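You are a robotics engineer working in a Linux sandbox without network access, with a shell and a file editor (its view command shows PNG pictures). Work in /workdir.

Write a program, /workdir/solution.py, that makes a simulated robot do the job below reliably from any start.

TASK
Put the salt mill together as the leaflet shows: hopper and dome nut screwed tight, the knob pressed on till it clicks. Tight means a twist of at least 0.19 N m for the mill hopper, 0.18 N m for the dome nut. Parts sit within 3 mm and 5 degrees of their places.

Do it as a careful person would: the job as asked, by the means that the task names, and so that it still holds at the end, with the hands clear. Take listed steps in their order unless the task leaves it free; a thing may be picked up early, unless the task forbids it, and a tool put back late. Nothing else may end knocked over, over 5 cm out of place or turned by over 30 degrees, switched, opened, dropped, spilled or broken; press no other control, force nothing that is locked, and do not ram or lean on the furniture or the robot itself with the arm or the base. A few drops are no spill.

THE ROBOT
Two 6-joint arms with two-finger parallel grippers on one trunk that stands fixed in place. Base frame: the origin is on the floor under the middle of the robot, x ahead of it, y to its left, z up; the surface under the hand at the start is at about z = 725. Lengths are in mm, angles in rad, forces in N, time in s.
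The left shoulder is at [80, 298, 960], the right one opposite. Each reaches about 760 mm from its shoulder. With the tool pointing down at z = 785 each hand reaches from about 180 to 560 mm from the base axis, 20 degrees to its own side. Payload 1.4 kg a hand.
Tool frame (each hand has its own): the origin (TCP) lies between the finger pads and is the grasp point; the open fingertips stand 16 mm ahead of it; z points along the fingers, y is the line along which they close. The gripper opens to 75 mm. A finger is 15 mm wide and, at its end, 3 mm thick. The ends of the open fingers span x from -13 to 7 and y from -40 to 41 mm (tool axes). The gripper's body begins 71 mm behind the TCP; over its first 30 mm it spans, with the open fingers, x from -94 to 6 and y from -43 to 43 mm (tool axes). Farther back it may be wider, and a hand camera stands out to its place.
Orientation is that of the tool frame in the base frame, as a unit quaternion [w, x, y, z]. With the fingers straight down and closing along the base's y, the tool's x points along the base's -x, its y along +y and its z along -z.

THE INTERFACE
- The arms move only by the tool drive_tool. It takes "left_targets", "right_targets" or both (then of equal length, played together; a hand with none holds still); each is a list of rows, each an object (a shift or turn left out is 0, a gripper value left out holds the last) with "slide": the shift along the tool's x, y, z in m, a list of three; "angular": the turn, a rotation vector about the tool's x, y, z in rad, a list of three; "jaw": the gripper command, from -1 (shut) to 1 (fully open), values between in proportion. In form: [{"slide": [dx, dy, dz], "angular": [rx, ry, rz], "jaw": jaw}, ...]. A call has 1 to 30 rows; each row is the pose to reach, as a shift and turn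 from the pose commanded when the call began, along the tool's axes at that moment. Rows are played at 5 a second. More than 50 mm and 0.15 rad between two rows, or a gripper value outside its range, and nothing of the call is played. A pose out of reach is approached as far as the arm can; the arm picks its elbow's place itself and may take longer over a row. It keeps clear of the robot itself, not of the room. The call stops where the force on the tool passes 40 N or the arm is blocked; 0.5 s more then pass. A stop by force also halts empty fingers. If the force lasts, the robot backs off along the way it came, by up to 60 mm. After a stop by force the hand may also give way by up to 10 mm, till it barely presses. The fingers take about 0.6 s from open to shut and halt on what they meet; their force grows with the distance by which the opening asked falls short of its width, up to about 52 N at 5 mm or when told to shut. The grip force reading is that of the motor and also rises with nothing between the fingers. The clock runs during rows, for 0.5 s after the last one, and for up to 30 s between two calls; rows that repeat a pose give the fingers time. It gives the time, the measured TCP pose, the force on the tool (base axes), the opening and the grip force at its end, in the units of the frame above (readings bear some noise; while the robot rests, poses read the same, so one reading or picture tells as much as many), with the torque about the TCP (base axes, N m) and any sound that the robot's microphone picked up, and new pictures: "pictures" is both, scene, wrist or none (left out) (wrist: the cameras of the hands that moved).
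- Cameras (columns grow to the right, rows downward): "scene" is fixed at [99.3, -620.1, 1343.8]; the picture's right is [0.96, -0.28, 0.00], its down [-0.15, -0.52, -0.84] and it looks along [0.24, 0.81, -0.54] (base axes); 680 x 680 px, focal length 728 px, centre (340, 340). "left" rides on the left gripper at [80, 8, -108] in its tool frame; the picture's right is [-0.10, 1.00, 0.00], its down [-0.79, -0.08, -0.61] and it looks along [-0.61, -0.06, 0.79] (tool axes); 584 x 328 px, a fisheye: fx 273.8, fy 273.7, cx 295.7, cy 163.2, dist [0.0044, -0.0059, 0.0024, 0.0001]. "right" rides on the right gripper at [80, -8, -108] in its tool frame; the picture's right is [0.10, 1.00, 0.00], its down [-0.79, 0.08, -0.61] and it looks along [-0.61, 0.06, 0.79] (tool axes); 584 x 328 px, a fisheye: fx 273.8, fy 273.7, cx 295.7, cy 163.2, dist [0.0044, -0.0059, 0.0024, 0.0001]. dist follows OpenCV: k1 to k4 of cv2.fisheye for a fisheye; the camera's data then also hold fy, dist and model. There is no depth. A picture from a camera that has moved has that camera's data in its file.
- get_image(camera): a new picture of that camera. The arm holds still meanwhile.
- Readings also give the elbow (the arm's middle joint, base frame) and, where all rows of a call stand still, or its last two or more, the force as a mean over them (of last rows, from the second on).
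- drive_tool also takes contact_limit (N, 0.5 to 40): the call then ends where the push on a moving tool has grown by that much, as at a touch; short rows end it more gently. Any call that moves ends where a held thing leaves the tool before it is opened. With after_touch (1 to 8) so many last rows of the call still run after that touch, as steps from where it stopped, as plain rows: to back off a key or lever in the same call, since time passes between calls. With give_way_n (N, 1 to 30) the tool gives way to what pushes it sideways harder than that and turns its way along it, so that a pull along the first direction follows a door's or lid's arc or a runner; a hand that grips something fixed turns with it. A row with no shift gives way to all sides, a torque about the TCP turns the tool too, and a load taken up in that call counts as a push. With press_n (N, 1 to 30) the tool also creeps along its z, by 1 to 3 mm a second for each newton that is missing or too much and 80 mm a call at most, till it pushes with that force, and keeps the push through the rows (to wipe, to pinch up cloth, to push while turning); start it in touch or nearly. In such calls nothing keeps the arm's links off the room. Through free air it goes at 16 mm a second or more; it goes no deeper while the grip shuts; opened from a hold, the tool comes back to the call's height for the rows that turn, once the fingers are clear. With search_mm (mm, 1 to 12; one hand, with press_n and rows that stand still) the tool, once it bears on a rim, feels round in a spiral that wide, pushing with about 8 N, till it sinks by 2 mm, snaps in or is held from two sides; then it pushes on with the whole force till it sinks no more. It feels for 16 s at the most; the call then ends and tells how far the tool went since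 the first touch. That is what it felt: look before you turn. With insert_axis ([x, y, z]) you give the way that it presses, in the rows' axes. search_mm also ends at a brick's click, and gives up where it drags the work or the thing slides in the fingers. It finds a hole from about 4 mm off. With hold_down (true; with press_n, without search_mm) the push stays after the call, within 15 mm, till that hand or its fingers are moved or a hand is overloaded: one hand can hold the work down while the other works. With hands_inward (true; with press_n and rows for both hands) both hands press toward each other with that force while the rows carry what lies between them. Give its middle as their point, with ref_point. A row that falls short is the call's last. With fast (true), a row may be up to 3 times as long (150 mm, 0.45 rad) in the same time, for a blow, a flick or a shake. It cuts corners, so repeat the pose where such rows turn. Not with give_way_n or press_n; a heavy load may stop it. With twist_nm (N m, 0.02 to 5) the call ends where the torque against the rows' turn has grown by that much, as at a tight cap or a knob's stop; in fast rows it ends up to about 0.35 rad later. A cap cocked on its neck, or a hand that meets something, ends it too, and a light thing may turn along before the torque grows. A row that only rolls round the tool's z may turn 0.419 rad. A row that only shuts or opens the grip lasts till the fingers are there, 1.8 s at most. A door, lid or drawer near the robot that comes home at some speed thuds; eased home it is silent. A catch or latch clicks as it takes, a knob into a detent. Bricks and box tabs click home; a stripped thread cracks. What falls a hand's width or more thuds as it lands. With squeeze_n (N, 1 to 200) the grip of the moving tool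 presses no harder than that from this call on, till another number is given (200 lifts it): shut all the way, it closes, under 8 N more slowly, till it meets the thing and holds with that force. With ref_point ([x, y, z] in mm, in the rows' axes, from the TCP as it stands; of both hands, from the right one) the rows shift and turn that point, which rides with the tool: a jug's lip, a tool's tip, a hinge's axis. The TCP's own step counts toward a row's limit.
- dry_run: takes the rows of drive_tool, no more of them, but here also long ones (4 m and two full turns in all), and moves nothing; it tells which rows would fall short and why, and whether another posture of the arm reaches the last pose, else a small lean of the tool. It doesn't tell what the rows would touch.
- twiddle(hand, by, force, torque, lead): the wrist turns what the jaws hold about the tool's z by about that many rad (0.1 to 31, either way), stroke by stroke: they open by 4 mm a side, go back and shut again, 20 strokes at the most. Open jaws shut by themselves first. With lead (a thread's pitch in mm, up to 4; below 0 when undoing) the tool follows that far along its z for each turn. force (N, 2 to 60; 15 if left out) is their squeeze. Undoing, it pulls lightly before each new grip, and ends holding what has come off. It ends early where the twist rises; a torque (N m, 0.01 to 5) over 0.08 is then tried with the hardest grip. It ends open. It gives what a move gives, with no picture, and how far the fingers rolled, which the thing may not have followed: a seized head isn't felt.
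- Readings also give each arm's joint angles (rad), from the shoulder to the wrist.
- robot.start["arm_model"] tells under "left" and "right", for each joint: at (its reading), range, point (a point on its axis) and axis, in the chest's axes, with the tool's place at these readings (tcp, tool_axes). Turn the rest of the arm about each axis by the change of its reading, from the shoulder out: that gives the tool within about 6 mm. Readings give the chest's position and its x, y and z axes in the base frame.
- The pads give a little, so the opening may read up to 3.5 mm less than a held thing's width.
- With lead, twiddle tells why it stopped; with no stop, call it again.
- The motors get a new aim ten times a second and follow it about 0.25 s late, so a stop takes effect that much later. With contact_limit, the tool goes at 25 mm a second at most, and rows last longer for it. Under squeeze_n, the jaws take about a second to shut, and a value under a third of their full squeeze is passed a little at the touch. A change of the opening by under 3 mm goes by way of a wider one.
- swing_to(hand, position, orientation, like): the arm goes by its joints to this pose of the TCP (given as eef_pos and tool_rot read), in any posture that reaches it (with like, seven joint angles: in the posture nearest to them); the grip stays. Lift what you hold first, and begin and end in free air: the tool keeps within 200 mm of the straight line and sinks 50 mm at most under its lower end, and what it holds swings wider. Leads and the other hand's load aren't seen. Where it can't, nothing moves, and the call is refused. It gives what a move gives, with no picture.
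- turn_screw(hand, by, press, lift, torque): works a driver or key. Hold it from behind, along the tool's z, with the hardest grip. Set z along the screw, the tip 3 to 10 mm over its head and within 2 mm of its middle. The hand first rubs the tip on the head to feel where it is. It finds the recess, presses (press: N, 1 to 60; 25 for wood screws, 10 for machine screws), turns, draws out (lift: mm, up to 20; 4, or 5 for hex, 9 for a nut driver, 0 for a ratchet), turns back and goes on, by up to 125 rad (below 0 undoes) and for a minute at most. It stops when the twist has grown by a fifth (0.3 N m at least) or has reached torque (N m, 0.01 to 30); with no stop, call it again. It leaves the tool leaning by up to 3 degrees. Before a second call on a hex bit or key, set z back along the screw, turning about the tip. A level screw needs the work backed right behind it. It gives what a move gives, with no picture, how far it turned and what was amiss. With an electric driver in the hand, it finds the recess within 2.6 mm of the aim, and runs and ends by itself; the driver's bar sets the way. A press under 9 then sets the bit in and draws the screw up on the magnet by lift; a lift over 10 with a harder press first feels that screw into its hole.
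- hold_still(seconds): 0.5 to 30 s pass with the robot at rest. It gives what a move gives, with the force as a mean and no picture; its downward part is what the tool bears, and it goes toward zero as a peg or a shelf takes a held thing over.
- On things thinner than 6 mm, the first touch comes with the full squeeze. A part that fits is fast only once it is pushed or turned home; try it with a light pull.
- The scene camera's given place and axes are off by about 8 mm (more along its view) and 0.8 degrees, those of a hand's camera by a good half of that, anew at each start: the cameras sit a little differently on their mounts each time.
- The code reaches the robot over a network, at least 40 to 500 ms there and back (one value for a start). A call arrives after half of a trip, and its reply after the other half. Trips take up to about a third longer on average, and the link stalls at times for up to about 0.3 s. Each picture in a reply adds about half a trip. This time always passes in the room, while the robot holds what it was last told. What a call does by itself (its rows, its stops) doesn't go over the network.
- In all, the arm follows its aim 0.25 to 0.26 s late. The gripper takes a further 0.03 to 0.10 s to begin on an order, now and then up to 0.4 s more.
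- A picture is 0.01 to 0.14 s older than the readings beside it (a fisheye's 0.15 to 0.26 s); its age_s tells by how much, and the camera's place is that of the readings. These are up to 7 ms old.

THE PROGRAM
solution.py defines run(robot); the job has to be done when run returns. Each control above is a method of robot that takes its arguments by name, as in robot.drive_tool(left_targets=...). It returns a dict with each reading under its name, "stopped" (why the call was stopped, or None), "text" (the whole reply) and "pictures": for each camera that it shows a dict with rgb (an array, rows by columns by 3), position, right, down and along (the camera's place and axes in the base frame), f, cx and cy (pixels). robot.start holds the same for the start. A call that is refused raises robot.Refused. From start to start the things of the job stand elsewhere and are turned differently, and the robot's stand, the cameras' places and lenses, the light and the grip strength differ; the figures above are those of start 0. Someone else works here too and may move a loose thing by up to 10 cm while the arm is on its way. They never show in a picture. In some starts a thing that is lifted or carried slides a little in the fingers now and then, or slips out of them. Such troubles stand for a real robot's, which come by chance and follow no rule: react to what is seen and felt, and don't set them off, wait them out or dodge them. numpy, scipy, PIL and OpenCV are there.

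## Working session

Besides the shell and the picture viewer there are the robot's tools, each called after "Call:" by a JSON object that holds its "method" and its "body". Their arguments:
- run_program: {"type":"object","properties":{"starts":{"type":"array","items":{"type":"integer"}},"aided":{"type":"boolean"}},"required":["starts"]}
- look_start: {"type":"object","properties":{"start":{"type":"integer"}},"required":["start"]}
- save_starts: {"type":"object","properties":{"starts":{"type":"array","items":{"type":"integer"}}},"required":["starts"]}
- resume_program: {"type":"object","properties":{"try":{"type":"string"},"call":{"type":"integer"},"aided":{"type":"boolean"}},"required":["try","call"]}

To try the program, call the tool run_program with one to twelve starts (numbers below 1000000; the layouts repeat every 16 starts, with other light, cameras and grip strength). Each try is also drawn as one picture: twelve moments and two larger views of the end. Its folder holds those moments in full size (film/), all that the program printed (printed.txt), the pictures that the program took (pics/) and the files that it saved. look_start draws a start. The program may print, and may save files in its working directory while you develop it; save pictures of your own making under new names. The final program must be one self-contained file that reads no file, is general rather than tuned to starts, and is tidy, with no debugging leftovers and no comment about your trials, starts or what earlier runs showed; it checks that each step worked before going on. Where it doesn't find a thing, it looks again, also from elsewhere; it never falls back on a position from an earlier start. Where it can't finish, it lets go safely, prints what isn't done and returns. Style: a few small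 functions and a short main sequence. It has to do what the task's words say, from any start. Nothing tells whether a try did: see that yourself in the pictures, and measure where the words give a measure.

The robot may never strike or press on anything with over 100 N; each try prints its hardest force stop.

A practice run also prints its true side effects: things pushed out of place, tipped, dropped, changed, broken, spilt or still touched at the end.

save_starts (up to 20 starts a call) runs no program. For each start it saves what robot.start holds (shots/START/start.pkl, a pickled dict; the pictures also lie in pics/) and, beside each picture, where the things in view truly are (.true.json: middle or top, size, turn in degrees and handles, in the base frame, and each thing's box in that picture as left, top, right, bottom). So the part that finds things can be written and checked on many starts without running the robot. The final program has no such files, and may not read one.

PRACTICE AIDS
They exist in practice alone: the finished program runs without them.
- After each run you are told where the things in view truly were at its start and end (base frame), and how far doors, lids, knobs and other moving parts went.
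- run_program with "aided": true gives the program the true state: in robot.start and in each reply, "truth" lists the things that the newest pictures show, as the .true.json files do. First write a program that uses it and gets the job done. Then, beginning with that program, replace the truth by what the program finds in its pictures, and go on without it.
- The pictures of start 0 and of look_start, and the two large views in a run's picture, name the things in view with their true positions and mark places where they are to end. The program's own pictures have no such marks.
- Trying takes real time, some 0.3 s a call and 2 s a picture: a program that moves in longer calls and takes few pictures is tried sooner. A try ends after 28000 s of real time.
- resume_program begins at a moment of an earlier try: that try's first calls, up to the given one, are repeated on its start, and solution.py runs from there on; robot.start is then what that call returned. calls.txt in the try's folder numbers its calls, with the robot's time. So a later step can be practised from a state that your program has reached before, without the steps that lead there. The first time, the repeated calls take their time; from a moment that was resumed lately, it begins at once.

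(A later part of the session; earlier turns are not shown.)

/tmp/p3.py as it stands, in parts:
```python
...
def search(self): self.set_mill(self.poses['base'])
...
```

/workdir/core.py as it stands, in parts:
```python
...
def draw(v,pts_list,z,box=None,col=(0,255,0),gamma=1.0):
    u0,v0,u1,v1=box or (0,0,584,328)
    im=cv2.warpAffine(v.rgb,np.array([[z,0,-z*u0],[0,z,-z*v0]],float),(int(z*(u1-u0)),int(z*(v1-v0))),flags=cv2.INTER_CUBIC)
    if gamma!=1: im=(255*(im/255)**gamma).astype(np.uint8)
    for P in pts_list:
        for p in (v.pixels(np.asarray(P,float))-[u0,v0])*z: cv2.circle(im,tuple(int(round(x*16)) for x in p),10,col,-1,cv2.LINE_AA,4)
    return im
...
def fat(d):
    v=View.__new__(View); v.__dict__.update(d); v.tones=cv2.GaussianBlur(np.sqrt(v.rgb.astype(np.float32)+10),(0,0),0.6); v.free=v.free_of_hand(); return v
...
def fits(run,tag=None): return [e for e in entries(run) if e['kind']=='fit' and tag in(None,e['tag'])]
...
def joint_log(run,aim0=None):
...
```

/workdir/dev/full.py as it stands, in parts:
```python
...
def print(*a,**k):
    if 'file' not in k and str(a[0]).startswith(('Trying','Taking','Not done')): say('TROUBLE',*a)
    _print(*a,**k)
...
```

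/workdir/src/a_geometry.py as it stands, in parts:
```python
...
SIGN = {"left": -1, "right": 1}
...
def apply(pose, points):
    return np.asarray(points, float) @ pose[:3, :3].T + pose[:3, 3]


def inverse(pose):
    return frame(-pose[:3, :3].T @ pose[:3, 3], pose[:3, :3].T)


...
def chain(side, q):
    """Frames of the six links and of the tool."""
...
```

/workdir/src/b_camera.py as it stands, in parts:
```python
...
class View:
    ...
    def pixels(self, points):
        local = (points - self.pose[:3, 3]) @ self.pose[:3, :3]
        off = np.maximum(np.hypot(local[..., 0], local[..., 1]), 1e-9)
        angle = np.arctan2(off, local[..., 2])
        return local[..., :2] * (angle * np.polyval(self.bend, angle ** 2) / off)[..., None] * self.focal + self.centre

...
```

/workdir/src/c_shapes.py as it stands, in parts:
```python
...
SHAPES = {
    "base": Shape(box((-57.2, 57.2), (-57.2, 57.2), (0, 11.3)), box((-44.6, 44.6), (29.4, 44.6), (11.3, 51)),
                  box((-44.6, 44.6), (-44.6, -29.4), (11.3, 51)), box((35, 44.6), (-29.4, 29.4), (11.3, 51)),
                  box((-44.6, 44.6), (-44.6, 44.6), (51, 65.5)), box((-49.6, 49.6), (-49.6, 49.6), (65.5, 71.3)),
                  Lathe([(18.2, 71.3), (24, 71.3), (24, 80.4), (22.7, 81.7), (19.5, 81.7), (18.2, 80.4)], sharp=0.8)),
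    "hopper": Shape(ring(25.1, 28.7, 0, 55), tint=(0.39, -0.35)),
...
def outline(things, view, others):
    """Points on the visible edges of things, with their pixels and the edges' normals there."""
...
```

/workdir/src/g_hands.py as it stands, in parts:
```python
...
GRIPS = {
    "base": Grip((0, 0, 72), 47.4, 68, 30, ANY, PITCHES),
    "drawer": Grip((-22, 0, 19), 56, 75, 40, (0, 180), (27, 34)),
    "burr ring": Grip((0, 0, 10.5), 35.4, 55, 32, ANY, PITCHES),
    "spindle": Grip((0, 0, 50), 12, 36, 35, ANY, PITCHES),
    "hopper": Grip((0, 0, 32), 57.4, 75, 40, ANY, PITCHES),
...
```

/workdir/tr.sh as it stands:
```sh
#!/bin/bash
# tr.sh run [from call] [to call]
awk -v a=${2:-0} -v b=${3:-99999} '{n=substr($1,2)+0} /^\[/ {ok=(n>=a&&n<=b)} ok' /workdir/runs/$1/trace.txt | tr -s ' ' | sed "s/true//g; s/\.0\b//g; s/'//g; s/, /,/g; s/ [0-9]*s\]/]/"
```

```bash
cd /workdir && python3 - <<'E'
from core import *
F=[e for e in fits('021_start19') if e['n'] in(205,211,240)]
ims=[]
for n in (211,240):
    es=[e for e in F if e['n']==n]
    for k in (0,1):
        v=fat(es[-1]['views'][k]); g=es[-1]; b=es[0]
        sp=(SHAPES['spindle'],g['motion']@g['poses']['spindle']); br=(SHAPES['burr ring'],g['all']['burr ring']); ba=(SHAPES['base'],g['all']['base'])
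        P=outline([sp],v,[br,ba])[0]; Q=outline([br],v,[sp,ba])[0]
        c=v.pixels(g['all']['base'][:3,3]+[0,0,105]); r=(45 if k==0 else 55)
        box=(c[0]-r,c[1]-r,c[0]+r,c[1]+r)
        ims.append(np.vstack([cv2.resize(draw(v,[],160/r,box,gamma=0.7),(320,320)),cv2.resize(draw(v,[P,Q],160/r,box,gamma=0.7),(320,320))]))
cv2.imwrite('v/a.png',np.hstack(ims)[...,::-1])
E
```

```text
(no output)
```

View /workdir/v/a.png

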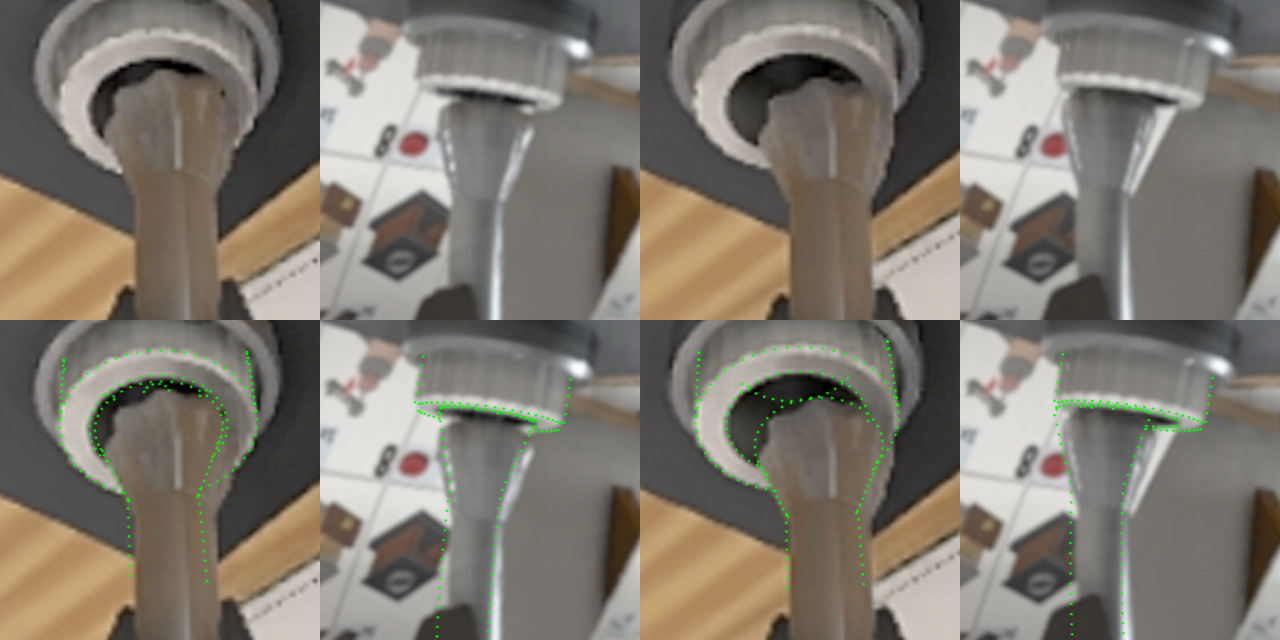

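```bash
cd /workdir && cat > ledges.py <<'E'
import re,glob,sys,itertools
for run in sorted(glob.glob('runs/'+sys.argv[1])):
    L=[re.search(r"over \['(.*?)'\] (\S+)",l) for l in open(run+'/trace.txt')]
    L=[m.groups() for m in L if m]
    if L: print(run[-2:],' '.join('%s%s:%d'%(k[0][:4],k[1][:3],len(list(g))) for k,g in itertools.groupby(L)))
E
python3 ledges.py '021_*'; sh_() { ./tr.sh 021_start$1 $2 $3 | sed 's/ r \[[^]]*\]//; s/ sup \[[^]]*\]//' | grep -v 'watcher\|measure base' | sed 's/\(([^)]*)\) \1/\1/' | cut -c1-170; }; echo == 24; sh_ 24 194 330 | head -50; echo == 23; sh_ 23 174 391 | head -50
```

```text
16 burr82:1 spin82:1 spin72:1 hopp82.:1 lid183:1 lid171:1 lid150:1 lid127:1 coll183:1 coll171:1 cran183:1 cran171:1 dome182:1 knob177:1
19 burr82:1 spin82:2 spin72:27 spin82:1 spin72:1 hopp82.:1 lid183:1 lid171:1 lid150:5 lid127:1 coll183:1 coll171:1 cran183:1 cran171:1 dome182:1
20 burr82:1 spin82:10 spin72:27
22 burr82:2 spin82:1 spin72:1 hopp82.:1 lid183:2 lid150:8 lid127:1 coll183:1 coll171:2 cran183:8 cran171:3 dome182:1
23 burr82:1 spin82:4 spin72:12 hopp82.:2 lid183:1 lid171:1 lid150:1 lid127:1 coll183:1 coll171:1 cran183:1 cran171:1
24 burr82:1 spin82:4 spin72:10 spin82:3 spin72:4 hopp82.:1 lid183:1 lid171:1 lid150:1 lid127:1 coll183:1 coll171:1 cran183:1 cran171:1 dome182:1 knob177:1
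25 burr82:1 spin82:2 spin72:1 hopp82.:4 lid183:1 lid171:1 lid150:1 lid127:1 coll183:1 coll171:1 cran183:1 cran171:1 dome182:1 knob177:11
== 24
[197] measure spindle 1 q0.68 d [ 2. -1. -2.2] at [463.5 208.7 728.8] -2 ([473,211] y-92 t0 z731)
[201] grip spindle 1 q0.66 d [-0.7 0.6 1.8] at [463.3 209.1 730. ] -2 ([474,212] y-92 t0 z731)
[204] offer [spindle] [[-41.9,19.6,-0],[12.9,49.7,-0]] -1 ([444,20] y-121 t0 z819)
[206] grip spindle 1 q0.40 d [-1.7 1.2 0.6] at [431.9 16. 832.1] -27 ([444,20] y-121 t0 z819)
[206] grip spindle 1 q0.46 d [-5.6 5.9 -3.1] at [428.1 20.7 828.4] -27 ([444,20] y-121 t0 z819)
[217] grip spindle 1 q0.31 d [-2.7 0.6 -2. ] at [441.4 11.7 817.3] -27 ([453,19] y-120 t4 z806)
[217] grip spindle 1 q0.40 d [-9.2 7.9 -3.8] at [435. 19. 815.5] -27 ([453,19] y-120 t4 z806)
[229] over [spindle] 82 [0,0,0] [5.2,-3.9,5.7] ([455,18] y-120 t9 z800)
[230] dipped [spindle,spindle] [7.6,-5.5,-1.4] ([457,16] y-120 t9 z795)
[231] again [spindle,spindle] [9.3,-6.7,-1.8] ([458,15] y-120 t11 z795)
[240] over [spindle] 82 [0,0,0] [2.8,-2.3,3.9] ([453,19] y-121 t6 z799)
[241] dipped [spindle,spindle] [5.5,-4.1,-1.1] ([455,17] y-121 t6 z795)
[242] again [spindle,spindle] [6.2,-4.8,-1.3] ([456,17] y-121 t6 z795)
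[251] over [spindle] 82 [0,0,0] [3.6,-2.6,3.6] ([454,19] y-120 t6 z799)
[252] dipped [spindle,spindle] [5.1,-3.6,-1.1] ([455,17] y-120 t6 z795)
[253] again [spindle,spindle] [5.5,-3.9,-1.4] ([456,17] y-120 t7 z795)
[264] grip spindle 1 q0.45 d [-4.7 5.6 1.5] at [438.1 19.6 810.7] -26 ([454,19] y-120 t7 z799)
[264] grip spindle 1 q0.50 d [-5. 5.8 0.3] at [437.8 19.8 809.4] -26 ([454,19] y-120 t7 z799)
[276] over [spindle] 82 [0.535,-0.451,0] [-0.2,0.2,1.7] ([453,19] y-120 t0 z797)
[277] dipped [spindle,spindle] [-0.8,0.9,-9.2] ([454,19] y-119 t1 z787)
[286] grip spindle 1 q0.61 d [ 0.6 -0.5 -0.7] at [440.6 16.3 797.4] -27 ([454,18] y-121 t1 z788)
[293] over [spindle] 72 [0,0,0] [0.4,-0.7,3.2] ([454,18] y-120 t1 z789)
[294] dipped [spindle,spindle] [-0.196,0.315,-0.25] ([454,19] y-120 t1 z787)
[295] again [spindle,spindle] [-0.131,0.273,-0.436] ([454,19] y-120 t1 z787)
[296] over [spindle] 72 [0,0,0] [1.4,-0.6,4.1] ([454,19] y-120 t1 z790)
[297] dipped [spindle,spindle] [0.263,0.321,-0.234] ([454,19] y-120 t1 z787)
[298] again [spindle,spindle] [0.283,0.331,-0.38] ([454,19] y-120 t1 z787)
[301] over [spindle] 72 [0,0,0] [0.7,-0.9,2.7] ([454,18] y-121 t1 z789)
[302] dipped [spindle,spindle] [0.288,-0.566,-0.22] ([454,18] y-121 t1 z787)
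[303] again [spindle,spindle] [0.6,-0.8,-0.3] ([454,18] y-121 t1 z787)
[307] grip spindle 1 q0.61 d [-0.2 0.3 -0.1] at [440.4 16.6 796.7] -27 ([454,18] y-120 t1 z787)
[317] over [spindle] 72 [0.535,-0.451,0] [1.4,-0.9,3.4] ([455,18] y-121 t1 z790)
[318] dipped [spindle,spindle] [0.414,0.013,-0.593] ([454,18] y-121 t1 z787)
[319] again [spindle,spindle] [0.4,0,-0.9] ([454,18] y-121 t1 z787)
[321] over [spindle] 72 [-0.535,0.451,0] [0.1,-0,2.4] ([454,19] y-120 t1 z789)
[322] dipped [spindle,spindle] [-0.334,0.384,-0.608] ([454,19] y-120 t1 z787)
[323] again [spindle,spindle] [-0.3,0.4,-0.8] ([454,19] y-120 t1 z787)
[326] over [spindle] 72 [-0.123,-0.689,0] [0.5,-1.2,2.9] ([454,18] y-121 t1 z789)
[327] dipped [spindle,spindle] [-0.208,-0.197,-0.612] ([454,18] y-121 t1 z787)
[328] again [spindle,spindle] [-0.2,-0.2,-0.8] ([454,18] y-121 t1 z787)
== 23
[176] measure spindle 1 q0.67 d [ 3.2 -1. -2.6] at [477.2 273.9 728.4] 23 ([471,279] y-66 t0 z731)
[180] grip spindle 1 q0.67 d [ 0.6 -0.4 1.8] at [478.4 273.7 729.1] 23 ([471,281] y-66 t0 z731)
[183] offer [spindle] [[-42.5,19.4,-0.6],[81.7,49.8,0]] -1 ([443,22] y-102 t1 z834)
[185] grip spindle 1 q0.52 d [-1.9 2.1 2.1] at [444.3 16.5 833.1] -13 ([443,22] y-102 t1 z834)
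[196] grip spindle 1 q0.51 d [-0.1 0.9 -1.2] at [454. 19. 807.6] -12 ([452,25] y-101 t0 z810)
[198] over [spindle] 82 [0,0,0] [0.6,-0.4,2.8] ([452,23] y-102 t0 z811)
[199] dipped [spindle,spindle] [-0.6,0.5,-1.6] ([451,23] y-102 t0 z807)
[200] again [spindle,spindle] [-0.7,0.6,-1.6] ([452,23] y-102 t0 z807)
[204] over [spindle] 82 [0,0,0] [0.4,-0.4,2.7] ([452,23] y-102 t0 z810)
[205] dipped [spindle,spindle] [-1,0.6,-1.5] ([451,23] y-102 t1 z807)
[206] again [spindle,spindle] [-1,0.6,-1.6] ([451,23] y-102 t1 z807)
[208] over [spindle] 82 [0,0,0] [1.1,-0.4,4.1] ([452,23] y-102 t0 z812)
[209] dipped [spindle,spindle] [0.5,0.1,-1.5] ([453,23] y-102 t1 z807)
[210] again [spindle,spindle] [0.4,0.2,-1.6] ([453,23] y-102 t1 z807)
[215] grip spindle 1 q0.45 d [-1.1 0.3 1.1] at [453.6 16.1 810.6] -12 ([453,22] y-102 t0 z812)
[215] grip spindle 1 q0.63 d [-1.1 0.9 1.8] at [453.5 16.8 811.4] -12 ([453,22] y-102 t0 z812)
[218] over [spindle] 82 [0.535,-0.451,0] [0.9,-0.8,2.9] ([454,21] y-101 t0 z809)
[219] dipped [spindle,spindle] [-1.2,0.8,-6.6] ([453,22] y-102 t1 z799)
[222] grip spindle 1 q0.50 d [ 2.2 -2.4 0.9] at [455.7 13.5 800.6] -12 ([454,21] y-102 t1 z800)
[234] over [spindle] 72 [0,0,0] [1.1,-1.7,4.6] ([453,20] y-101 t3 z798)
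[235] dipped [spindle,spindle] [1.1,-1.6,1.6] ([453,20] y-101 t3 z796)
[236] again [spindle,spindle] [1.1,-1.7,1.6] ([453,20] y-101 t3 z796)
[240] over [spindle] 72 [0,0,0] [1.4,-1.1,4.2] ([454,20] y-102 t3 z799)
[241] dipped [spindle,spindle] [1.3,-1.2,1.5] ([453,20] y-102 t3 z796)
[242] again [spindle,spindle] [1.4,-1.2,1.4] ([453,20] y-102 t3 z796)
[244] over [spindle] 72 [0,0,0] [1.2,-0.7,2.8] ([453,20] y-102 t3 z797)
[245] dipped [spindle,spindle] [1.2,-1.1,1.4] ([453,20] y-102 t3 z796)
[246] again [spindle,spindle] [1.6,-1.4,1.5] ([453,20] y-102 t3 z796)
[251] grip spindle 1 q0.55 d [ 1.1 -1. 1.3] at [455.5 14.5 800. ] -12 ([454,20] y-101 t3 z797)
[263] over [spindle] 72 [0.535,-0.451,0] [2.4,-2.5,3.2] ([454,20] y-102 t5 z796)
[264] dipped [spindle,spindle] [2.2,-2.6,2.6] ([454,20] y-101 t5 z796)
[265] again [spindle,spindle] [2.4,-2.7,2.7] ([454,20] y-101 t5 z796)
[274] over [spindle] 72 [-0.535,0.451,0] [2.2,-1.6,3.9] ([453,20] y-102 t4 z797)
[275] dipped [spindle,spindle] [2.4,-1.7,2.8] ([453,20] y-102 t4 z796)
[276] again [spindle,spindle] [2.4,-1.7,2.9] ([453,20] y-102 t4 z796)
[285] over [spindle] 72 [-0.123,-0.689,0] [1.6,-1.9,2.9] ([453,20] y-101 t4 z796)
[286] dipped [spindle,spindle] [1.6,-1.9,2.9] ([453,20] y-101 t4 z796)
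[287] again [spindle,spindle] [1.9,-2.1,2.7] ([453,20] y-101 t4 z796)
[298] grip spindle 1 q0.52 d [ 0.5 -0.4 0.2] at [454.9 14.4 799. ] -12 ([454,20] y-101 t4 z796)
[310] over [spindle] 72 [0.123,0.689,0] [2.3,-1,3.7] ([453,20] y-102 t4 z796)
[311] dipped [spindle,spindle] [2.5,-1.1,3.3] ([453,20] y-102 t4 z796)
[312] again [spindle,spindle] [2.1,-2,3.4] ([453,20] y-102 t5 z796)
[321] over [spindle] 72 [-0.658,-0.238,0] [1.7,-2,3.3] ([453,19] y-101 t5 z796)
[322] dipped [spindle,spindle] [1.9,-2.1,3.2] ([453,19] y-101 t5 z796)
[323] again [spindle,spindle] [2.3,-2.4,3.3] ([453,19] y-101 t5 z796)
[332] over [spindle] 72 [0.658,0.238,0] [2.1,-2.1,3.2] ([453,20] y-101 t4 z796)
[333] dipped [spindle,spindle] [1.9,-2,3.1] ([453,20] y-101 t4 z796)
[334] again [spindle,spindle] [2.1,-2.2,3.2] ([453,20] y-101 t4 z796)
[345] grip spindle 1 q0.53 d [ 0.1 0. -0.3] at [454.5 14.5 798.7] -12 ([454,19] y-101 t5 z795)
[357] over [spindle] 72 [0.1,-1.5,0] [1.2,-2.8,2.7] ([454,19] y-100 t5 z796)
```

```bash
cd /workdir && python3 - <<'E'
from core import *
import collections
for s in (16,19,20,22,23,24,25):
    D=collections.defaultdict(list)
    for e in fits('021_start%d'%s,'grip'):
        n=e['names'][0]; v=e['views'][0]
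        g=inverse(v['hand'])@e['motion']@e['poses'][n]
        D[v['side'],n].append(apply(g,GRIPS[n].point)[1])
    for side in SIGN: print(s,side,' '.join('%s %.1f±%.1f(%d)'%(n[:5],np.median(x),np.std(x),len(x)) for (sd,n),x in D.items() if sd==side))
E
```

```text
16 left dome  0.6±0.0(1) drawe 1.0±0.0(3) burr  1.1±0.2(4) spind 0.6±0.3(5) hoppe 0.7±0.1(4) crank 0.9±0.0(5)
16 right crank 0.5±0.1(2) dome  0.9±0.3(5) base 0.4±0.0(1) lid 0.4±0.1(7) colla 0.7±0.0(5) knob 0.7±0.2(3)
19 left drawe 0.8±0.0(3) base 0.9±0.0(1) burr  0.6±0.2(4) spind 1.0±0.6(16) hoppe 0.8±0.1(4) lid 0.8±0.1(8) dome  1.1±0.2(4)
19 right colla 0.3±0.0(5) crank 0.1±0.2(5)
20 left lid 0.4±0.0(1) colla 0.4±0.0(1) drawe 0.7±0.1(3) crank 0.1±0.0(2) base 0.8±0.0(1) burr  0.3±0.1(4) spind -0.5±0.6(17)
20 right 
22 left drawe 1.0±0.0(1) burr  0.7±0.2(5) spind 0.7±0.1(5)
22 right hoppe 0.8±0.2(5) crank 1.2±0.3(8) drawe 0.9±0.1(2) base 1.1±0.0(1) lid 0.8±0.1(8) colla 1.1±0.0(5) dome  1.4±0.2(4)
23 left drawe 0.9±0.0(5) base 1.0±0.0(1) burr  0.7±0.1(4) spind 0.7±0.2(10) hoppe 0.6±0.1(4) lid 0.7±0.0(7) colla 0.8±0.1(5)
23 right crank 0.3±0.1(6)
24 left knob 0.2±0.0(1) drawe 0.5±0.3(4) burr  0.6±0.0(1) base 0.8±0.0(1) spind 0.8±0.4(19) hoppe 0.7±0.1(4)
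24 right burr  1.0±0.0(4) lid 0.8±0.1(7) colla 1.2±0.1(5) crank 1.1±0.1(5) dome  0.6±0.2(4) knob 1.2±0.2(4)
25 left drawe 1.4±0.0(1) lid 1.4±0.2(8) base 1.5±0.0(1) burr  1.2±0.2(4) spind 0.3±0.3(5) hoppe 1.4±0.2(5) crank 2.2±0.4(7) dome  1.3±0.1(4)
25 right drawe 0.7±0.2(4) dome  0.8±0.0(1) colla 0.9±0.1(5) knob 0.3±0.2(8)
```

```bash
cd /workdir && sh_() { ./tr.sh 021_start$1 $2 $3 | sed 's/ r \[[^]]*\]//; s/ sup \[[^]]*\]//' | grep -v 'watcher\|measure base\|stop ' | sed 's/\[dome nut,spindle,[a-z]*\]//; s/(\[[0-9,-]*\] /(/g' | cut -c1-150; }; echo == 24; sh_ 24 811 1115 | awk '/torque/{c++; if(c%6!=1) next} {print}' | head -110
```

```text
== 24
[816] strokes [dome nut] 33.6 -106.4 [0,20,-0] -1 (y102 t0 z902)
[823] stroke  0.389 23.5 0.403 [-1.4,-1.7,-0.2] (y-38 t0 z902) (y102 t0 z787) (y-68 t1 z883)
[826] stroke  0.8 24 0.245 [-0.7,-1.1,-0.7] (y-174 t1 z901) (y98 t1 z787) (y-68 t1 z883)
[829] stroke  1.2 24 0.145 [-0,-0.2,-1.7] (y51 t1 z901) (y97 t1 z787) (y-68 t1 z883)
[832] stroke  1.6 23.7 0.302 [-0.4,-0.5,-0.9] (y-84 t1 z901) (y97 t1 z787) (y-68 t1 z883)
[836] stroke  1.9 23.9 0.637 [-0.4,-0.3,-2.4] (y142 t1 z900) (y97 t1 z787) (y-69 t1 z883)
[841] torque  0.156 0.089 [0.2,-27.1,14.5,-13.8,-16.6,-18.7] (y137 t0 z900) (y98 t0 z787) (y-86 t0 z725)
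[847] torque  0.152 0.086 [-7,-31.8,23,-21,-15.5,-18.6] (y113 t0 z900) (y97 t0 z787) (y-86 t0 z725)
[852] stroke  2.7 24.8 0.642 [0,-1.1,-2.2] (y-25 t1 z900) (y96 t1 z787) (y-69 t1 z883)
[862] torque  0.199 0.113 [-7,-28.2,15,-15.2,-20,-19.9] (y-48 t0 z900) (y97 t0 z787) (y-86 t0 z725)
[869] stroke  3.5 25.5 0.651 [-0.9,-1.1,-2.5] (y171 t1 z899) (y97 t1 z787) (y-68 t1 z883)
[880] torque  0.176 0.093 [-4.6,-25.6,16.6,-16.8,-17.5,-18.6] (y151 t0 z899) (y98 t0 z787) (y-86 t0 z725)
[887] stroke  4.3 24.2 0.531 [-1.2,-1.6,-2.5] (y7 t1 z899) (y97 t1 z787) (y-68 t1 z883)
[896] torque  0.17 0.085 [-5.7,-23.8,11.1,-14.8,-18.3,-17.6] (y-9 t0 z899) (y98 t0 z787) (y-86 t0 z725)
[904] stroke  5.1 25.4 0.329 [-0.2,-0.6,-2.5] (y-160 t1 z898) (y97 t1 z787) (y-68 t1 z883)
[908] stroke  5.4 24.3 0.574 [-0.5,-3,2.6] (y57 t1 z898) (y98 t1 z787) (y-69 t1 z882)
[914] torque  0.186 0.106 [-4.6,-21.4,2.6,-10.5,-20.2,-19.2] (y45 t0 z898) (y98 t0 z787) (y-86 t0 z725)
[923] stroke  6.2 25.6 0.548 [0.1,0.4,-4.1] (y-109 t1 z898) (y97 t1 z787) (y-68 t1 z883)
[930] torque  0.176 0.071 [-2.8,-30,21.6,-22.4,-17.9,-16.6] (y-117 t0 z898) (y98 t0 z787) (y-86 t0 z725)
[940] stroke  7 23.5 0.478 [-0.6,1,-3.5] (y96 t1 z897) (y97 t1 z787) (y-68 t1 z883)
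[944] torque  0.198 0.113 [-3.3,-27.1,19,-20.6,-19.1,-20.4] (y92 t0 z897) (y98 t0 z787) (y-86 t0 z725)
[950] torque  0.183 0.084 [-4.2,-27.8,19.6,-19.4,-18.1,-17.4] (y68 t0 z897) (y98 t0 z787) (y-86 t0 z725)
[955] stroke  7.8 25 0.258 [-0.6,-1.5,-2.3] (y-71 t1 z897) (y97 t1 z787) (y-68 t1 z883)
[964] torque  0.198 0.058 [-5.4,-26,17.5,-18.6,-19.7,-14.3] (y-94 t0 z897) (y98 t0 z787) (y-86 t0 z725)
[976] torque  0.196 0.093 [-4.6,-26.3,16,-18,-18.6,-18.3] (y-118 t0 z897) (y98 t0 z787) (y-86 t0 z725)
[987] torque  0.199 0.074 [-5.7,-24.2,10.7,-12.4,-19.4,-16.2] (y-141 t0 z897) (y98 t0 z787) (y-86 t0 z725)
[998] torque  0.196 0.049 [-1.8,-26.8,13.8,-15.5,-15.2,-15] (y-164 t0 z897) (y98 t0 z787) (y-86 t0 z725)
[1005] TROUBLE Trying to screw the dome nut tight: the dome nut does not get tight
[1043] strokes [dome nut] 34.2 -105.8 [0,20,-0] -1 (y-176 t0 z897)
[1050] stroke  0.389 23.9 0.655 [-1.9,-3,-1] (y53 t0 z896) (y102 t0 z787) (y-65 t1 z883)
[1055] torque  0.157 0.061 [-3.1,-25,19.4,-20.7,-18.4,-15.4] (y43 t0 z896) (y102 t0 z787) (y-86 t0 z725)
[1065] stroke  1.2 23.7 0.605 [-1,-2.4,-3.4] (y-82 t1 z896) (y90 t1 z787) (y-76 t1 z883)
[1071] torque  0.488 0.167 [2.5,-23.1,9.6,-20.5,-18.5,-25.8] (y-79 t0 z896) (y93 t0 z787) (y-86 t0 z725)
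[1077] torque  0.9 0.223 [-3.3,-24.4,11.4,-18.4,-21.1,-30.4] (y-102 t1 z896) (y82 t1 z787) (y-86 t0 z725)
[1083] torque  0.9 0.307 [-2.2,-21.9,7,-8.1,-18.2,-40] (y-125 t2 z896) (y79 t2 z787) (y-86 t0 z725)
[1089] torque  0.9 0.348 [-1.3,18.5,-16.8,15.6,-12.2,-45.7] (y-149 t2 z895) (y78 t2 z787) (y-86 t0 z725)
[1101] torque  0.506 0.166 [1.9,-18.4,1,-14.4,-20.3,-25.2] (y-158 t1 z896) (y88 t1 z787) (y-86 t0 z725)
[1107] torque  0.9 0.536 [-1.4,-24.9,11.2,-13.3,-29.2,-58.8] (y-168 t2 z895) (y78 t2 z787) (y-86 t0 z725)
[1112] measure dome nut 1 q0.74 d [ 0.8 -0.3 0.1] at [442.1 16.4 896. ] 4 (y-157 t1 z895)
[1114] measure crank 1 q0.61 d [-0.2 0.1 0. ] at [440.6 16. 882.9] -76 (y-75 t0 z884)
[1115] CHECKPOINT screw the dome nut tight call 1115 real 3781 cpu 199
```

```bash
cd /workdir && sh_() { ./tr.sh 021_start$1 $2 $3 | sed 's/ r \[[^]]*\]//; s/ sup \[[^]]*\]//' | grep -v 'watcher\|measure base\|stop ' | sed 's/\[\([a-z ]*\),spindle\]/\1/' | cut -c1-150; }; echo == 25; sh_ 25 881 1010 | head -44; echo == 22; sh_ 22 411 540 | head -36;  sh_ 22 700 790 | head -30
```

```text
== 25
[884] measure knob 1 q0.56 d [ 1.8 1.2 -0.9] at [316. 8.4 724.1] -0 ([317,15] y-73 t0 z725)
[894] grip knob 1 q0.45 d [ 0.5 1. -1.1] at [309.4 15.7 723.6] -0 ([309,21] y-77 t2 z725)
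[894] grip knob 1 q0.62 d [ 5.1 6.5 -2.8] at [314. 21.2 721.9] -1 ([309,21] y-77 t2 z725)
[897] offer [knob] [[36.8,11.9,-2.9],[-91.3,49.6,0.7]] 1 ([476,-39] y-86 t6 z929)
[899] measure crank 1 q0.56 d [-0.3 0.7 1.3] at [450.9 12.1 886.5] -87 ([457,-11] y-84 t0 z884)
[899] grip knob 1 q0.38 d [-2.1 -2.2 2.3] at [474.3 -46. 929.6] -9 ([476,-39] y-86 t6 z929)
[899] grip knob 1 q0.70 d [-6.5 -6.3 6.5] at [470. -50.1 933.8] -9 ([476,-39] y-86 t6 z929)
[910] measure crank 1 q0.62 d [ 0.4 -0.6 -0.2] at [451.7 10.4 884. ] -85 ([459,-12] y-83 t1 z883)
[910] grip knob 1 q0.77 d [ 0.4 0.3 -0.8] at [452. -58.8 905.2] -10 ([457,-48] y-87 t4 z902)
[922] over [knob] 177 [0,0,0] [-2.1,2.3,3.1] ([460,-47] y-87 t2 z903)
[923] dipped knob [-2.3,2.2,-0.6] ([460,-47] y-86 t2 z901) ([454,20] y25 t2 z787)
[924] again knob [-2,2.3,-0.7] ([460,-47] y-86 t2 z901) ([454,20] y25 t2 z787)
[933] over [knob] 177 [0,0,0] [-3.3,2,3.1] ([458,-47] y-86 t2 z903)
[934] dipped knob [-3.7,1.5,-0.3] ([458,-47] y-85 t2 z901) ([454,20] y26 t2 z787)
[935] again knob [-3.7,1.8,-0.7] ([459,-47] y-84 t2 z901) ([454,20] y26 t2 z787)
[944] over [knob] 177 [0,0,0] [-2.7,3.8,3] ([459,-46] y-87 t1 z903)
[945] dipped knob [-3,3,-0.2] ([459,-46] y-86 t1 z901) ([454,21] y26 t2 z787)
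[946] again knob [-2.8,3.1,-0.4] ([459,-46] y-85 t1 z901) ([454,20] y26 t2 z787)
[957] measure crank 1 q0.59 d [ 0.3 0.1 -1.4] at [451.9 12. 881.3] -82 ([459,-14] y-80 t2 z882)
[957] grip knob 1 q0.67 d [ 2.3 1.9 -2.2] at [457.5 -54.5 903.2] -10 ([460,-46] y-87 t1 z903)
[969] over [knob] 177 [0.535,-0.451,0] [-1.2,2.3,3.7] ([463,-48] y-87 t1 z905)
[970] dipped knob [-1.4,1.9,-0.4] ([463,-48] y-86 t2 z901) ([454,21] y26 t2 z787)
[971] again knob [-1.2,1.8,-0.9] ([463,-48] y-85 t1 z901) ([454,21] y26 t2 z787)
[980] over [knob] 177 [-0.535,0.451,0] [-4.3,2.2,1.2] ([460,-48] y-87 t2 z902)
[981] dipped knob [-4.3,1.7,-0.4] ([460,-48] y-86 t2 z901) ([454,21] y26 t2 z787)
[982] again knob [-4.1,2,-0.4] ([460,-48] y-85 t2 z901) ([454,21] y26 t2 z787)
[991] over [knob] 177 [-0.123,-0.689,0] [-2.7,2.4,3.4] ([461,-48] y-87 t1 z904)
[992] dipped knob [-2.9,2.2,-0.1] ([461,-48] y-86 t2 z901) ([453,21] y26 t2 z787)
[993] again knob [-2.9,2.5,-0.2] ([461,-48] y-85 t2 z901) ([453,21] y26 t2 z787)
[1004] measure crank 1 q0.64 d [-0.5 0.3 -0.5] at [450.2 11.6 883.9] -82 ([459,-11] y-80 t0 z884)
[1004] grip knob 1 q0.76 d [-1.3 -1.4 1.6] at [456. -57.5 906. ] -10 ([460,-48] y-87 t2 z904)
== 22
[413] measure lid 1 q0.57 d [0.4 0.4 0.5] at [ 552.1 -131.9 725.5] -0 ([571,-121] y149 t0 z725)
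[423] grip lid 1 q0.49 d [ 1.3 1.3 -2.4] at [ 554. -131.7 723.9] -0 ([571,-122] y150 t0 z725)
[427] offer [lid] [[39.4,17.9,-1.4],[-91,49.3,1]] 1 ([467,12] y176 t2 z915)
[429] measure spindle 1 q0.49 d [0.2 0.3 0.3] at [455.1 13.8 788.7] 41 ([470,21] y-138 t0 z787)
[429] grip lid 1 q0.57 d [-1.2 -1.4 2.4] at [452.1 5.4 918.7] 25 ([467,12] y176 t2 z915)
[439] measure spindle 1 q0.49 d [0.4 0.3 0.5] at [454.5 13.5 788.5] 41 ([470,21] y-138 t0 z787)
[439] grip lid 1 q0.56 d [-0. 0.1 -0.2] at [459. 11.2 914.5] 25 ([475,19] y176 t0 z912)
[451] over [lid] 183 [0,0,0] [2.4,2.5,4.1] ([472,25] y176 t2 z913)
[452] dipped lid [8.2,4.5,-0.1] ([476,26] y176 t2 z907) ([470,21] y-138 t0 z787)
[453] again lid [13.2,6,0.7] ([480,27] y176 t2 z907) ([472,21] y-138 t2 z787)
[462] over [lid] 183 [0,0,0] [2.5,-2.8,-9.3] ([471,18] y176 t2 z897)
[463] dipped lid [3.5,-2.8,-23.5] ([472,18] y176 t3 z882) ([470,21] y-138 t1 z787)
[474] measure spindle 1 q0.33 d [-0.3 -0.6 0.3] at [453.2 12. 787.7] 41 ([470,21] y-138 t0 z787)
[474] grip lid 1 q0.53 d [ 0.1 0.2 -0.3] at [456.8 12.6 876.7] 26 ([473,21] y176 t1 z875)
[486] over [lid] 150 [0,0,0] [2.5,-1.8,4] ([472,18] y176 t1 z878)
[487] dipped lid [4.5,-0.7,-1] ([473,20] y176 t1 z875) ([471,21] y-138 t1 z787)
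[488] again lid [8.3,1.6,-0.6] ([477,22] y176 t1 z875) ([473,23] y-138 t4 z787)
[497] over [lid] 150 [0,0,0] [2,-1.3,3.7] ([471,19] y176 t1 z879)
[498] dipped lid [4.7,0.6,-0.6] ([474,21] y176 t1 z875) ([471,22] y-138 t2 z787)
[499] again lid [7.4,2.2,-0.6] ([476,23] y176 t1 z875) ([473,23] y-138 t4 z787)
[508] over [lid] 150 [0,0,0] [3.9,0.6,8.4] ([472,20] y176 t1 z882)
[509] dipped lid [5.5,1.1,-0.6] ([474,22] y176 t1 z875) ([471,21] y-139 t1 z787)
[510] again lid [10.7,3.4,-0.1] ([479,24] y176 t1 z875) ([474,22] y-139 t5 z787)
[521] measure spindle 1 q0.63 d [0.7 0.1 0. ] at [453.9 12.4 787.8] 41 ([471,21] y-139 t1 z787)
[521] grip lid 1 q0.58 d [-0.4 -0.5 0.5] at [457.3 11.6 885.8] 26 ([474,20] y176 t1 z884)
[533] over [lid] 150 [0.535,-0.451,0] [2.2,-1.7,1.6] ([473,19] y177 t1 z875)
[534] dipped lid [5,0.2,-0.4] ([475,21] y177 t1 z875) ([472,22] y-139 t2 z787)
[535] again lid [11.1,2.7,0.7] ([481,24] y176 t1 z876) ([476,24] y-138 t7 z787)
[700] measure crank 1 q0.44 d [1.5 0.9 1.5] at [ 553.9 -210.7 726.5] -30 ([603,-217] y-28 t0 z725)
[708] grip crank 1 q0.58 d [-0.3 0.9 1.9] at [ 553.4 -208.4 728.5] -34 ([604,-216] y-33 t1 z725)
[712] offer [crank] [[64.2,20,-0.9],[7.3,49.9,0.5]] 1 ([500,39] y37 t2 z921)
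[714] measure spindle 1 q0.56 d [-0.1 -0.1 0.1] at [454.9 13.6 785.6] 42 ([469,21] y-137 t0 z787)
[714] grip crank 1 q0.59 d [ 1.2 3.5 -2.2] at [457.7 12.7 923.4] 34 ([500,39] y37 t2 z921)
[725] measure spindle 1 q0.56 d [-0. -0.2 0.3] at [454.4 13.4 785.7] 41 ([469,21] y-137 t0 z787)
[725] grip crank 1 q0.52 d [-0.1 -0.2 0. ] at [460.7 11.9 919.5] 36 ([502,39] y38 t1 z918)
[737] over [crank] 183 [0,0,0] [3.6,-0.3,2.2] ([500,40] y37 t1 z908)
[738] dipped crank [8.7,3.6,2.3] ([505,44] y37 t1 z908) ([470,21] y-137 t1 z787)
[739] again crank [7.3,-0.5,0.9] ([509,13] y-11 t0 z908) ([470,21] y-137 t0 z787)
[748] over [crank] 183 [0,0,0] [7.1,1.6,2.5] ([509,15] y-11 t0 z908)
[749] dipped crank [11.6,5,2.2] ([512,18] y-11 t1 z908) ([470,21] y-137 t1 z787)
[750] again crank [5.3,2.8,0.8] ([501,44] y37 t1 z908) ([470,20] y-137 t0 z787)
[759] over [crank] 183 [0,0,0] [4.3,1.7,3.3] ([499,43] y38 t1 z907)
[760] dipped crank [8.2,3.3,2] ([503,44] y38 t0 z908) ([470,21] y-137 t1 z787)
[761] again crank [7.3,-0.4,0.9] ([509,13] y-11 t0 z908) ([470,21] y-137 t0 z787)
[772] measure spindle 1 q0.58 d [-0.2 -0.1 -0.1] at [455.7 13.4 784.7] 39 ([469,21] y-137 t0 z787)
[772] grip crank 1 q0.58 d [-0.1 0. -0.5] at [457.6 11.6 908.6] -13 ([505,12] y-11 t1 z907)
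[784] over [crank] 183 [0.535,-0.451,0] [4.7,-1.5,3.1] ([506,13] y-11 t1 z908)
[785] dipped crank [8,1,1.1] ([510,16] y-11 t2 z908) ([471,22] y-137 t2 z787)
[786] again crank [8.7,2,0.7] ([506,44] y37 t3 z908) ([470,21] y-137 t0 z787)
```

```bash
cd /workdir && cat > jl.py <<'E'
from core import *
run,a,b=sys.argv[1],int(sys.argv[2]),int(sys.argv[3])
np.set_printoptions(precision=0,suppress=True,formatter={'float':lambda x:'%4.0f'%x})
for j in joint_log(run):
    if a<=j['n']<=b:
        P=chain(j['side'],j['q'])[6]; P0=chain(j['side'],j['q0'])[6]
        print(j['n'],j['side'][0],len(j['aims']),'lead',(j['aims'][-1]-j['q0'])*1e3,'moved',(j['q']-j['q0'])*1e3,'left',(j['aims'][-1]-j['q'])*1e3,'d',' '.join('%4.1f'%x for x in (P-P0)[:3,3]))
        last=j
print('q',' '.join('%.2f'%x for x in last['q']))
E
python3 jl.py 021_start22 475 499; python3 jl.py 021_start25 911 935
```

```text
475 r 2 lead [  12 -103  120  -87    3  -18] moved [   0  -50   88  -66    1   -8] left [  12  -53   32  -21    2  -10] d -0.9 -1.2  2.1
476 r 2 lead [   3  -58   42   -9  -23    1] moved [  -5   -4   14    1  -16    0] left [   9  -54   28  -10   -7    0] d -2.3 -2.2 -2.4
477 r 2 lead [   3  -54  -11   -9   24    1] moved [  -3   -5  -31    2   11   -1] left [   6  -49   20  -10   13    2] d  7.3  1.5 12.4
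478 r 2 lead [  23   19   55   -9   27   19] moved [   8   24    7    5   13   11] left [  15   -5   48  -14   14    8] d -4.6 -0.2 -14.8
479 r 2 lead [  15  -66   43   -9    3    0] moved [   2   -2   -5    5   -1    0] left [  12  -64   49  -14    3    0] d -0.8  1.1  2.5
480 r 2 lead [   3  -63   43   -9  -23  -18] moved [  -5   -2    3   -2  -15   -4] left [   8  -61   40   -6   -8  -14] d  0.2 -0.2  0.1
481 r 2 lead [   3  -62   42   -9    3  -19] moved [  -2   -0    1    0    1   -8] left [   5  -62   41   -9    2  -11] d  0.8 -1.2 -0.0
482 r 2 lead [   3  -62   41   -9    3   22] moved [  -2   -1   -0    0    1   10] left [   5  -61   42   -9    2   12] d  0.3 -0.4  0.3
483 r 2 lead [   3  -61   42   -9  -16  -18] moved [  -4   -0    0    1   -9   -9] left [   7  -61   41   -9   -7   -9] d  0.4 -0.7  0.2
484 r 2 lead [  24  -61   41   -9   36   20] moved [   6   -6    8    3   16    6] left [  18  -55   33  -11   20   13] d -2.2 -0.7  0.3
485 r 2 lead [  16  -53   10   -9    4    1] moved [   0   -3   -7    2   -0    1] left [  16  -50   18  -10    5    0] d  0.9  0.9  3.5
486 r 2 lead [  16  -18   36   -9    4    1] moved [   0    3    3    1   -1   -0] left [  15  -20   33  -10    5    1] d -1.1 -0.3 -2.3
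487 r 2 lead [   3   33    7   -9    4    1] moved [  -6   21  -18    3   -3   -0] left [   9   12   25  -12    7    1] d  3.5 -0.5 -5.2
488 r 2 lead [   3   29    7   -9    4    1] moved [  -1   14  -25    3   -1    0] left [   4   15   32  -12    5    1] d  3.5  2.2  0.5
489 r 2 lead [   3  -58    7   -9    4    1] moved [  -5   -5   -7    5    1   -1] left [   8  -53   14  -14    3    2] d  2.1 -1.8  4.5
490 r 2 lead [  26  -73   67   -9    4    1] moved [   9  -25   46    4    1    2] left [  17  -49   21  -13    3   -1] d -10.8 -2.5 -2.1
491 r 2 lead [  18   22  -23   -9    4    1] moved [   0   14  -20   -8    0   -0] left [  17    8   -3   -1    4    1] d  4.3  3.5 -0.6
492 r 2 lead [  17  -63   41   -9    4    1] moved [  -0    0   -3    5   -0   -1] left [  17  -63   44  -14    5    2] d -0.4 -0.3  0.7
493 r 2 lead [  17  -62   42   -9    4    1] moved [   0   -6   11    2    0    1] left [  17  -55   31  -11    4   -0] d -2.1 -1.6 -0.3
494 r 2 lead [  18  -55   10   -9    4  -17] moved [   3   -2   -3    0    2   -4] left [  14  -53   14   -9    2  -13] d -0.2  1.5  2.0
495 r 2 lead [  14  -18   31   -9    4    0] moved [   0    1    3   -2   -2    0] left [  14  -19   28   -7    6    0] d -0.5  0.2 -1.5
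496 r 2 lead [  14  -54   10   -9    4    0] moved [   0   -2   -9    2    1   -0] left [  14  -52   19  -10    3    1] d  1.3  0.9  3.5
497 r 2 lead [  14  -18   37   -9    4    0] moved [  -0    0    4    2   -1    0] left [  14  -18   33  -11    5    0] d -1.1 -0.9 -1.6
498 r 2 lead [   3   35    7   -9    4    0] moved [  -4   21  -17   -3   -2   -0] left [   8   14   24   -6    6    0] d  4.0  0.6 -5.1
499 r 2 lead [   3   29    7   -9    4    0] moved [  -1   15  -27   11   -0    0] left [   5   14   35  -19    4    0] d  2.6  1.2  0.0
q 0.67 0.86 0.87 0.97 1.54 -0.00
911 r 2 lead [ -23  -57   67  -96    8   40] moved [ -12  -34   62  -60  -20   -0] left [ -11  -23    5  -36   28   41] d  2.1 -1.6 -0.6
912 r 2 lead [  -3   46  -38  -10   48   40] moved [   2   11  -11   -1   -2   -0] left [  -5   35  -27  -10   50   40] d  1.6  2.2 -1.7
913 r 2 lead [  -3  -31   -9  -10   50   38] moved [   1   -2   -4    6    2    0] left [  -5  -28   -6  -17   47   37] d -0.7 -0.1  1.8
914 r 2 lead [  -3    6  -29  -10   48   40] moved [   2    1  -11    6    0    0] left [  -5    5  -18  -16   48   40] d  0.6  1.2  2.3
915 r 2 lead [  -3   41   -8  -10   48   44] moved [   1    9    1    0    7    2] left [  -4   33   -8  -10   42   42] d  0.1 -0.8 -4.0
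916 r 2 lead [  -3  -32   -8  -10   42   40] moved [  -0   -3   -2    3    0   -2] left [  -3  -29   -6  -14   41   42] d -0.1 -0.2  1.9
917 r 2 lead [  -3  -29   -8  -10   40   35] moved [  -0    0   -0    3   -0    1] left [  -3  -30   -8  -14   41   34] d -0.7 -0.4 -0.3
918 r 2 lead [  -3    4  -28  -10   41   37] moved [   0    0   -0   -0    0   -1] left [  -4    3  -28  -10   41   38] d  0.0  0.2 -0.2
919 r 2 lead [  -3    4  -29  -10   41   38] moved [   0    0   -1    0   -0    0] left [  -3    3  -28  -11   41   38] d  0.1  0.1  0.1
920 r 2 lead [  -3    4  -30  -10   42   38] moved [   0   -1   -8   -0   -0    0] left [  -3    5  -23  -10   42   38] d  1.5  1.0  2.5
921 r 2 lead [  -3    4   12  -10   42   38] moved [  -0    1    3    3    0    1] left [  -3    3    9  -14   42   38] d -1.3 -1.0 -1.4
922 r 2 lead [  -3    4   -9  -33   42   37] moved [   0   -1    1    1    1    0] left [  -4    5  -10  -34   41   37] d -0.4 -0.1  0.0
923 r 2 lead [  -3   57  -12  -10    8    9] moved [   1   12   -4    3   -5  -17] left [  -4   46   -8  -13   14   27] d -0.3  0.4 -4.1
924 r 2 lead [  -3   52  -12  -10    8    9] moved [   0    1   -1   -0   -2  -15] left [  -4   51  -11  -10   10   25] d  0.4 -0.0 -0.1
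925 r 2 lead [  -3  -37  -12  -10    8    9] moved [  -1   -8   -2    5  -23  -20] left [  -2  -28   -9  -16   32   29] d -1.6  1.8  4.6
926 r 2 lead [ -19    4   -9  -37   60   85] moved [  -5    2   -0    0   11   34] left [ -14    2   -9  -37   49   51] d  1.3 -2.4 -0.7
927 r 2 lead [  -3    4   -9  -36   61   55] moved [   3   -0    0   -5    8    8] left [  -6    4   -9  -31   54   46] d  0.9  0.8  0.0
928 r 2 lead [  -3    4  -27  -10   54   46] moved [   1   -0   -3   -0    3    2] left [  -5    4  -24  -10   51   44] d  0.5  0.6  1.0
929 r 2 lead [  -3    4   -9  -10   52   50] moved [   0    1   -0    1    0    6] left [  -4    3   -8  -11   52   44] d -0.3  0.3 -0.2
930 r 2 lead [  -3    4   10  -10   51   38] moved [   1    0    1    3    1    1] left [  -5    4    8  -14   50   37] d -1.2 -0.2 -0.5
931 r 2 lead [  -3    4   -8  -33   50   38] moved [   1    0   -0   -1    2    0] left [  -4    4   -7  -32   48   37] d  0.1  0.3 -0.0
932 r 2 lead [  -3    4   -8  -32   51   38] moved [  -0    0    0   -1   -0    0] left [  -3    4   -8  -31   51   38] d  0.2  0.1 -0.1
933 r 2 lead [ -20    4   -8  -10   35    9] moved [  -7   -0    1    8   -2  -20] left [ -13    4   -8  -18   36   29] d  0.4 -4.2 -0.3
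934 r 2 lead [  -3   56  -11  -10    8    9] moved [   4    7    1    0   -5  -18] left [  -7   49  -11  -11   14   27] d -1.3  1.3 -3.4
935 r 2 lead [  -3   52  -11  -10    8    9] moved [   3    1   -0   -1   -2  -15] left [  -6   51  -10   -9   10   24] d -0.2  0.9 -0.4
q 0.53 0.67 1.12 1.08 1.43 -0.13
```

```bash
cd /workdir && ./tr.sh 021_start22 | grep 'EXTRA\|STOPPED\|TROUBLE' | cut -c1-200; python3 - <<'E'
from core import *
np.set_printoptions(precision=0,suppress=True,formatter={'float':lambda x:'%4.0f'%x})
for run in ('021_start22','021_start25','021_start24','021_start19'):
  J=joint_log(run)
  for side in SIGN:
    out=[]
    for lo in range(0,1300,100):
        L=[(j['aims'][-1]-j['q'])*1e3 for j in J if j['side']==side and lo<=j['n']<lo+100]
        if len(L)>12: out.append('%d:%s'%(lo,((np.percentile(L,15,0)+np.percentile(L,85,0))/2).round().astype(int).tolist()))
    print(run[-2:],side,' '.join(out).replace(', ',','))
E
```

```text
[138] TROUBLE Trying to push the drawer home: the drawer does not go home
[186] TROUBLE Trying to push the drawer home: the drawer does not go home
[398] STOPPED stopped in row 9 (left hand): the torque grew by the amount asked; the commanded pose is now the measured one
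[899] EXTRA right hand out of reach,approached as far as the arm can row 3 (row 3: the arm cant take that pose from this posture; short by 3 mm and 0 rad)
[900] TROUBLE Trying to put the dome nut on: the dome nut is not where it was seen
[902] STOPPED stopped (right hand): the force on the tool passed its limit at 40 N (the readings are from after the stop); the commanded pose is now the measured one
[1161] TROUBLE Trying to screw the dome nut tight: the dome nut does not get tight
22 left 0:[1,1,-6,0,-1,-1] 100:[-2,2,-7,1,2,0] 200:[0,-2,0,-4,0,-1] 300:[0,12,-10,1,-4,1] 900:[0,21,-14,2,-2,0] 1000:[0,1,-3,0,-4,-1] 1100:[-2,-8,9,-15,-9,-6]
22 right 0:[0,1,-3,-3,-2,-1] 100:[-1,-4,-5,-5,1,-1] 200:[1,-11,-10,-7,-7,0] 300:[2,-3,-3,-5,1,2] 400:[12,-31,36,-17,2,0] 500:[11,-29,30,-14,4,-1] 600:[10,-25,26,-19,-1,-4] 700:[12,-28,36,-13,1,0] 800:[10,-27,26,-12,2,-2] 900:[-1,-41,-5,8,-3,1]
25 left 0:[0,2,-6,0,-1,0] 100:[1,13,-2,-8,0,-1] 200:[1,-4,-3,-15,-2,-1] 300:[1,-2,-6,-1,-4,-3] 400:[1,-2,1,-7,-5,-1] 500:[0,3,1,-9,1,-1] 600:[0,-4,3,-6,-1,1] 700:[-2,-16,12,-11,-3,-6] 800:[-1,2,-4,3,-3,-4]
25 right 0:[-1,3,-5,-1,-3,-1] 100:[-1,-2,-3,-5,3,0] 400:[0,-9,20,-13,-5,-3] 800:[-9,36,-29,-8,26,13] 900:[-4,2,-12,-23,40,37] 1000:[-4,-1,-8,-23,39,39]
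24 left 0:[-1,2,-4,-4,0,0] 100:[1,-7,-3,-8,-2,2] 200:[0,2,1,8,9,-1] 300:[0,0,-1,-24,-3,1] 400:[0,3,0,4,1,-1] 500:[0,3,-4,-9,-3,-10] 800:[0,-3,0,0,-3,-5] 900:[-1,-5,6,-3,-4,-4] 1000:[0,-1,-2,-1,-5,-16] 1100:[0,-4,-3,-3,-9,-12]
24 right 0:[0,1,-5,1,0,0] 100:[-2,-5,-3,-2,5,0] 600:[7,-26,13,-6,0,2] 700:[6,-21,12,-10,-3,0] 1000:[1,11,-4,-5,1,0] 1100:[1,-1,-2,-1,1,0]
19 left 0:[0,1,-6,-4,0,0] 100:[0,-4,-6,-5,0,0] 200:[-1,23,10,4,-5,0] 300:[1,62,26,10,-8,0] 400:[3,57,30,14,0,-3] 500:[2,43,31,26,7,4] 600:[-3,16,19,7,1,-4] 700:[0,-3,-1,-1,0,-2] 800:[1,-4,-11,-4,1,0] 900:[4,7,-1,-3,-3,0] 1000:[-2,-2,-4,1,-2,-7] 1100:[-2,-2,-2,2,-3,-4] 1200:[-1,-1,-2,1,-2,-6]
19 right 0:[-1,1,-8,0,2,0] 900:[-5,14,-6,2,-1,1] 1200:[1,7,-2,-8,0,1]
```

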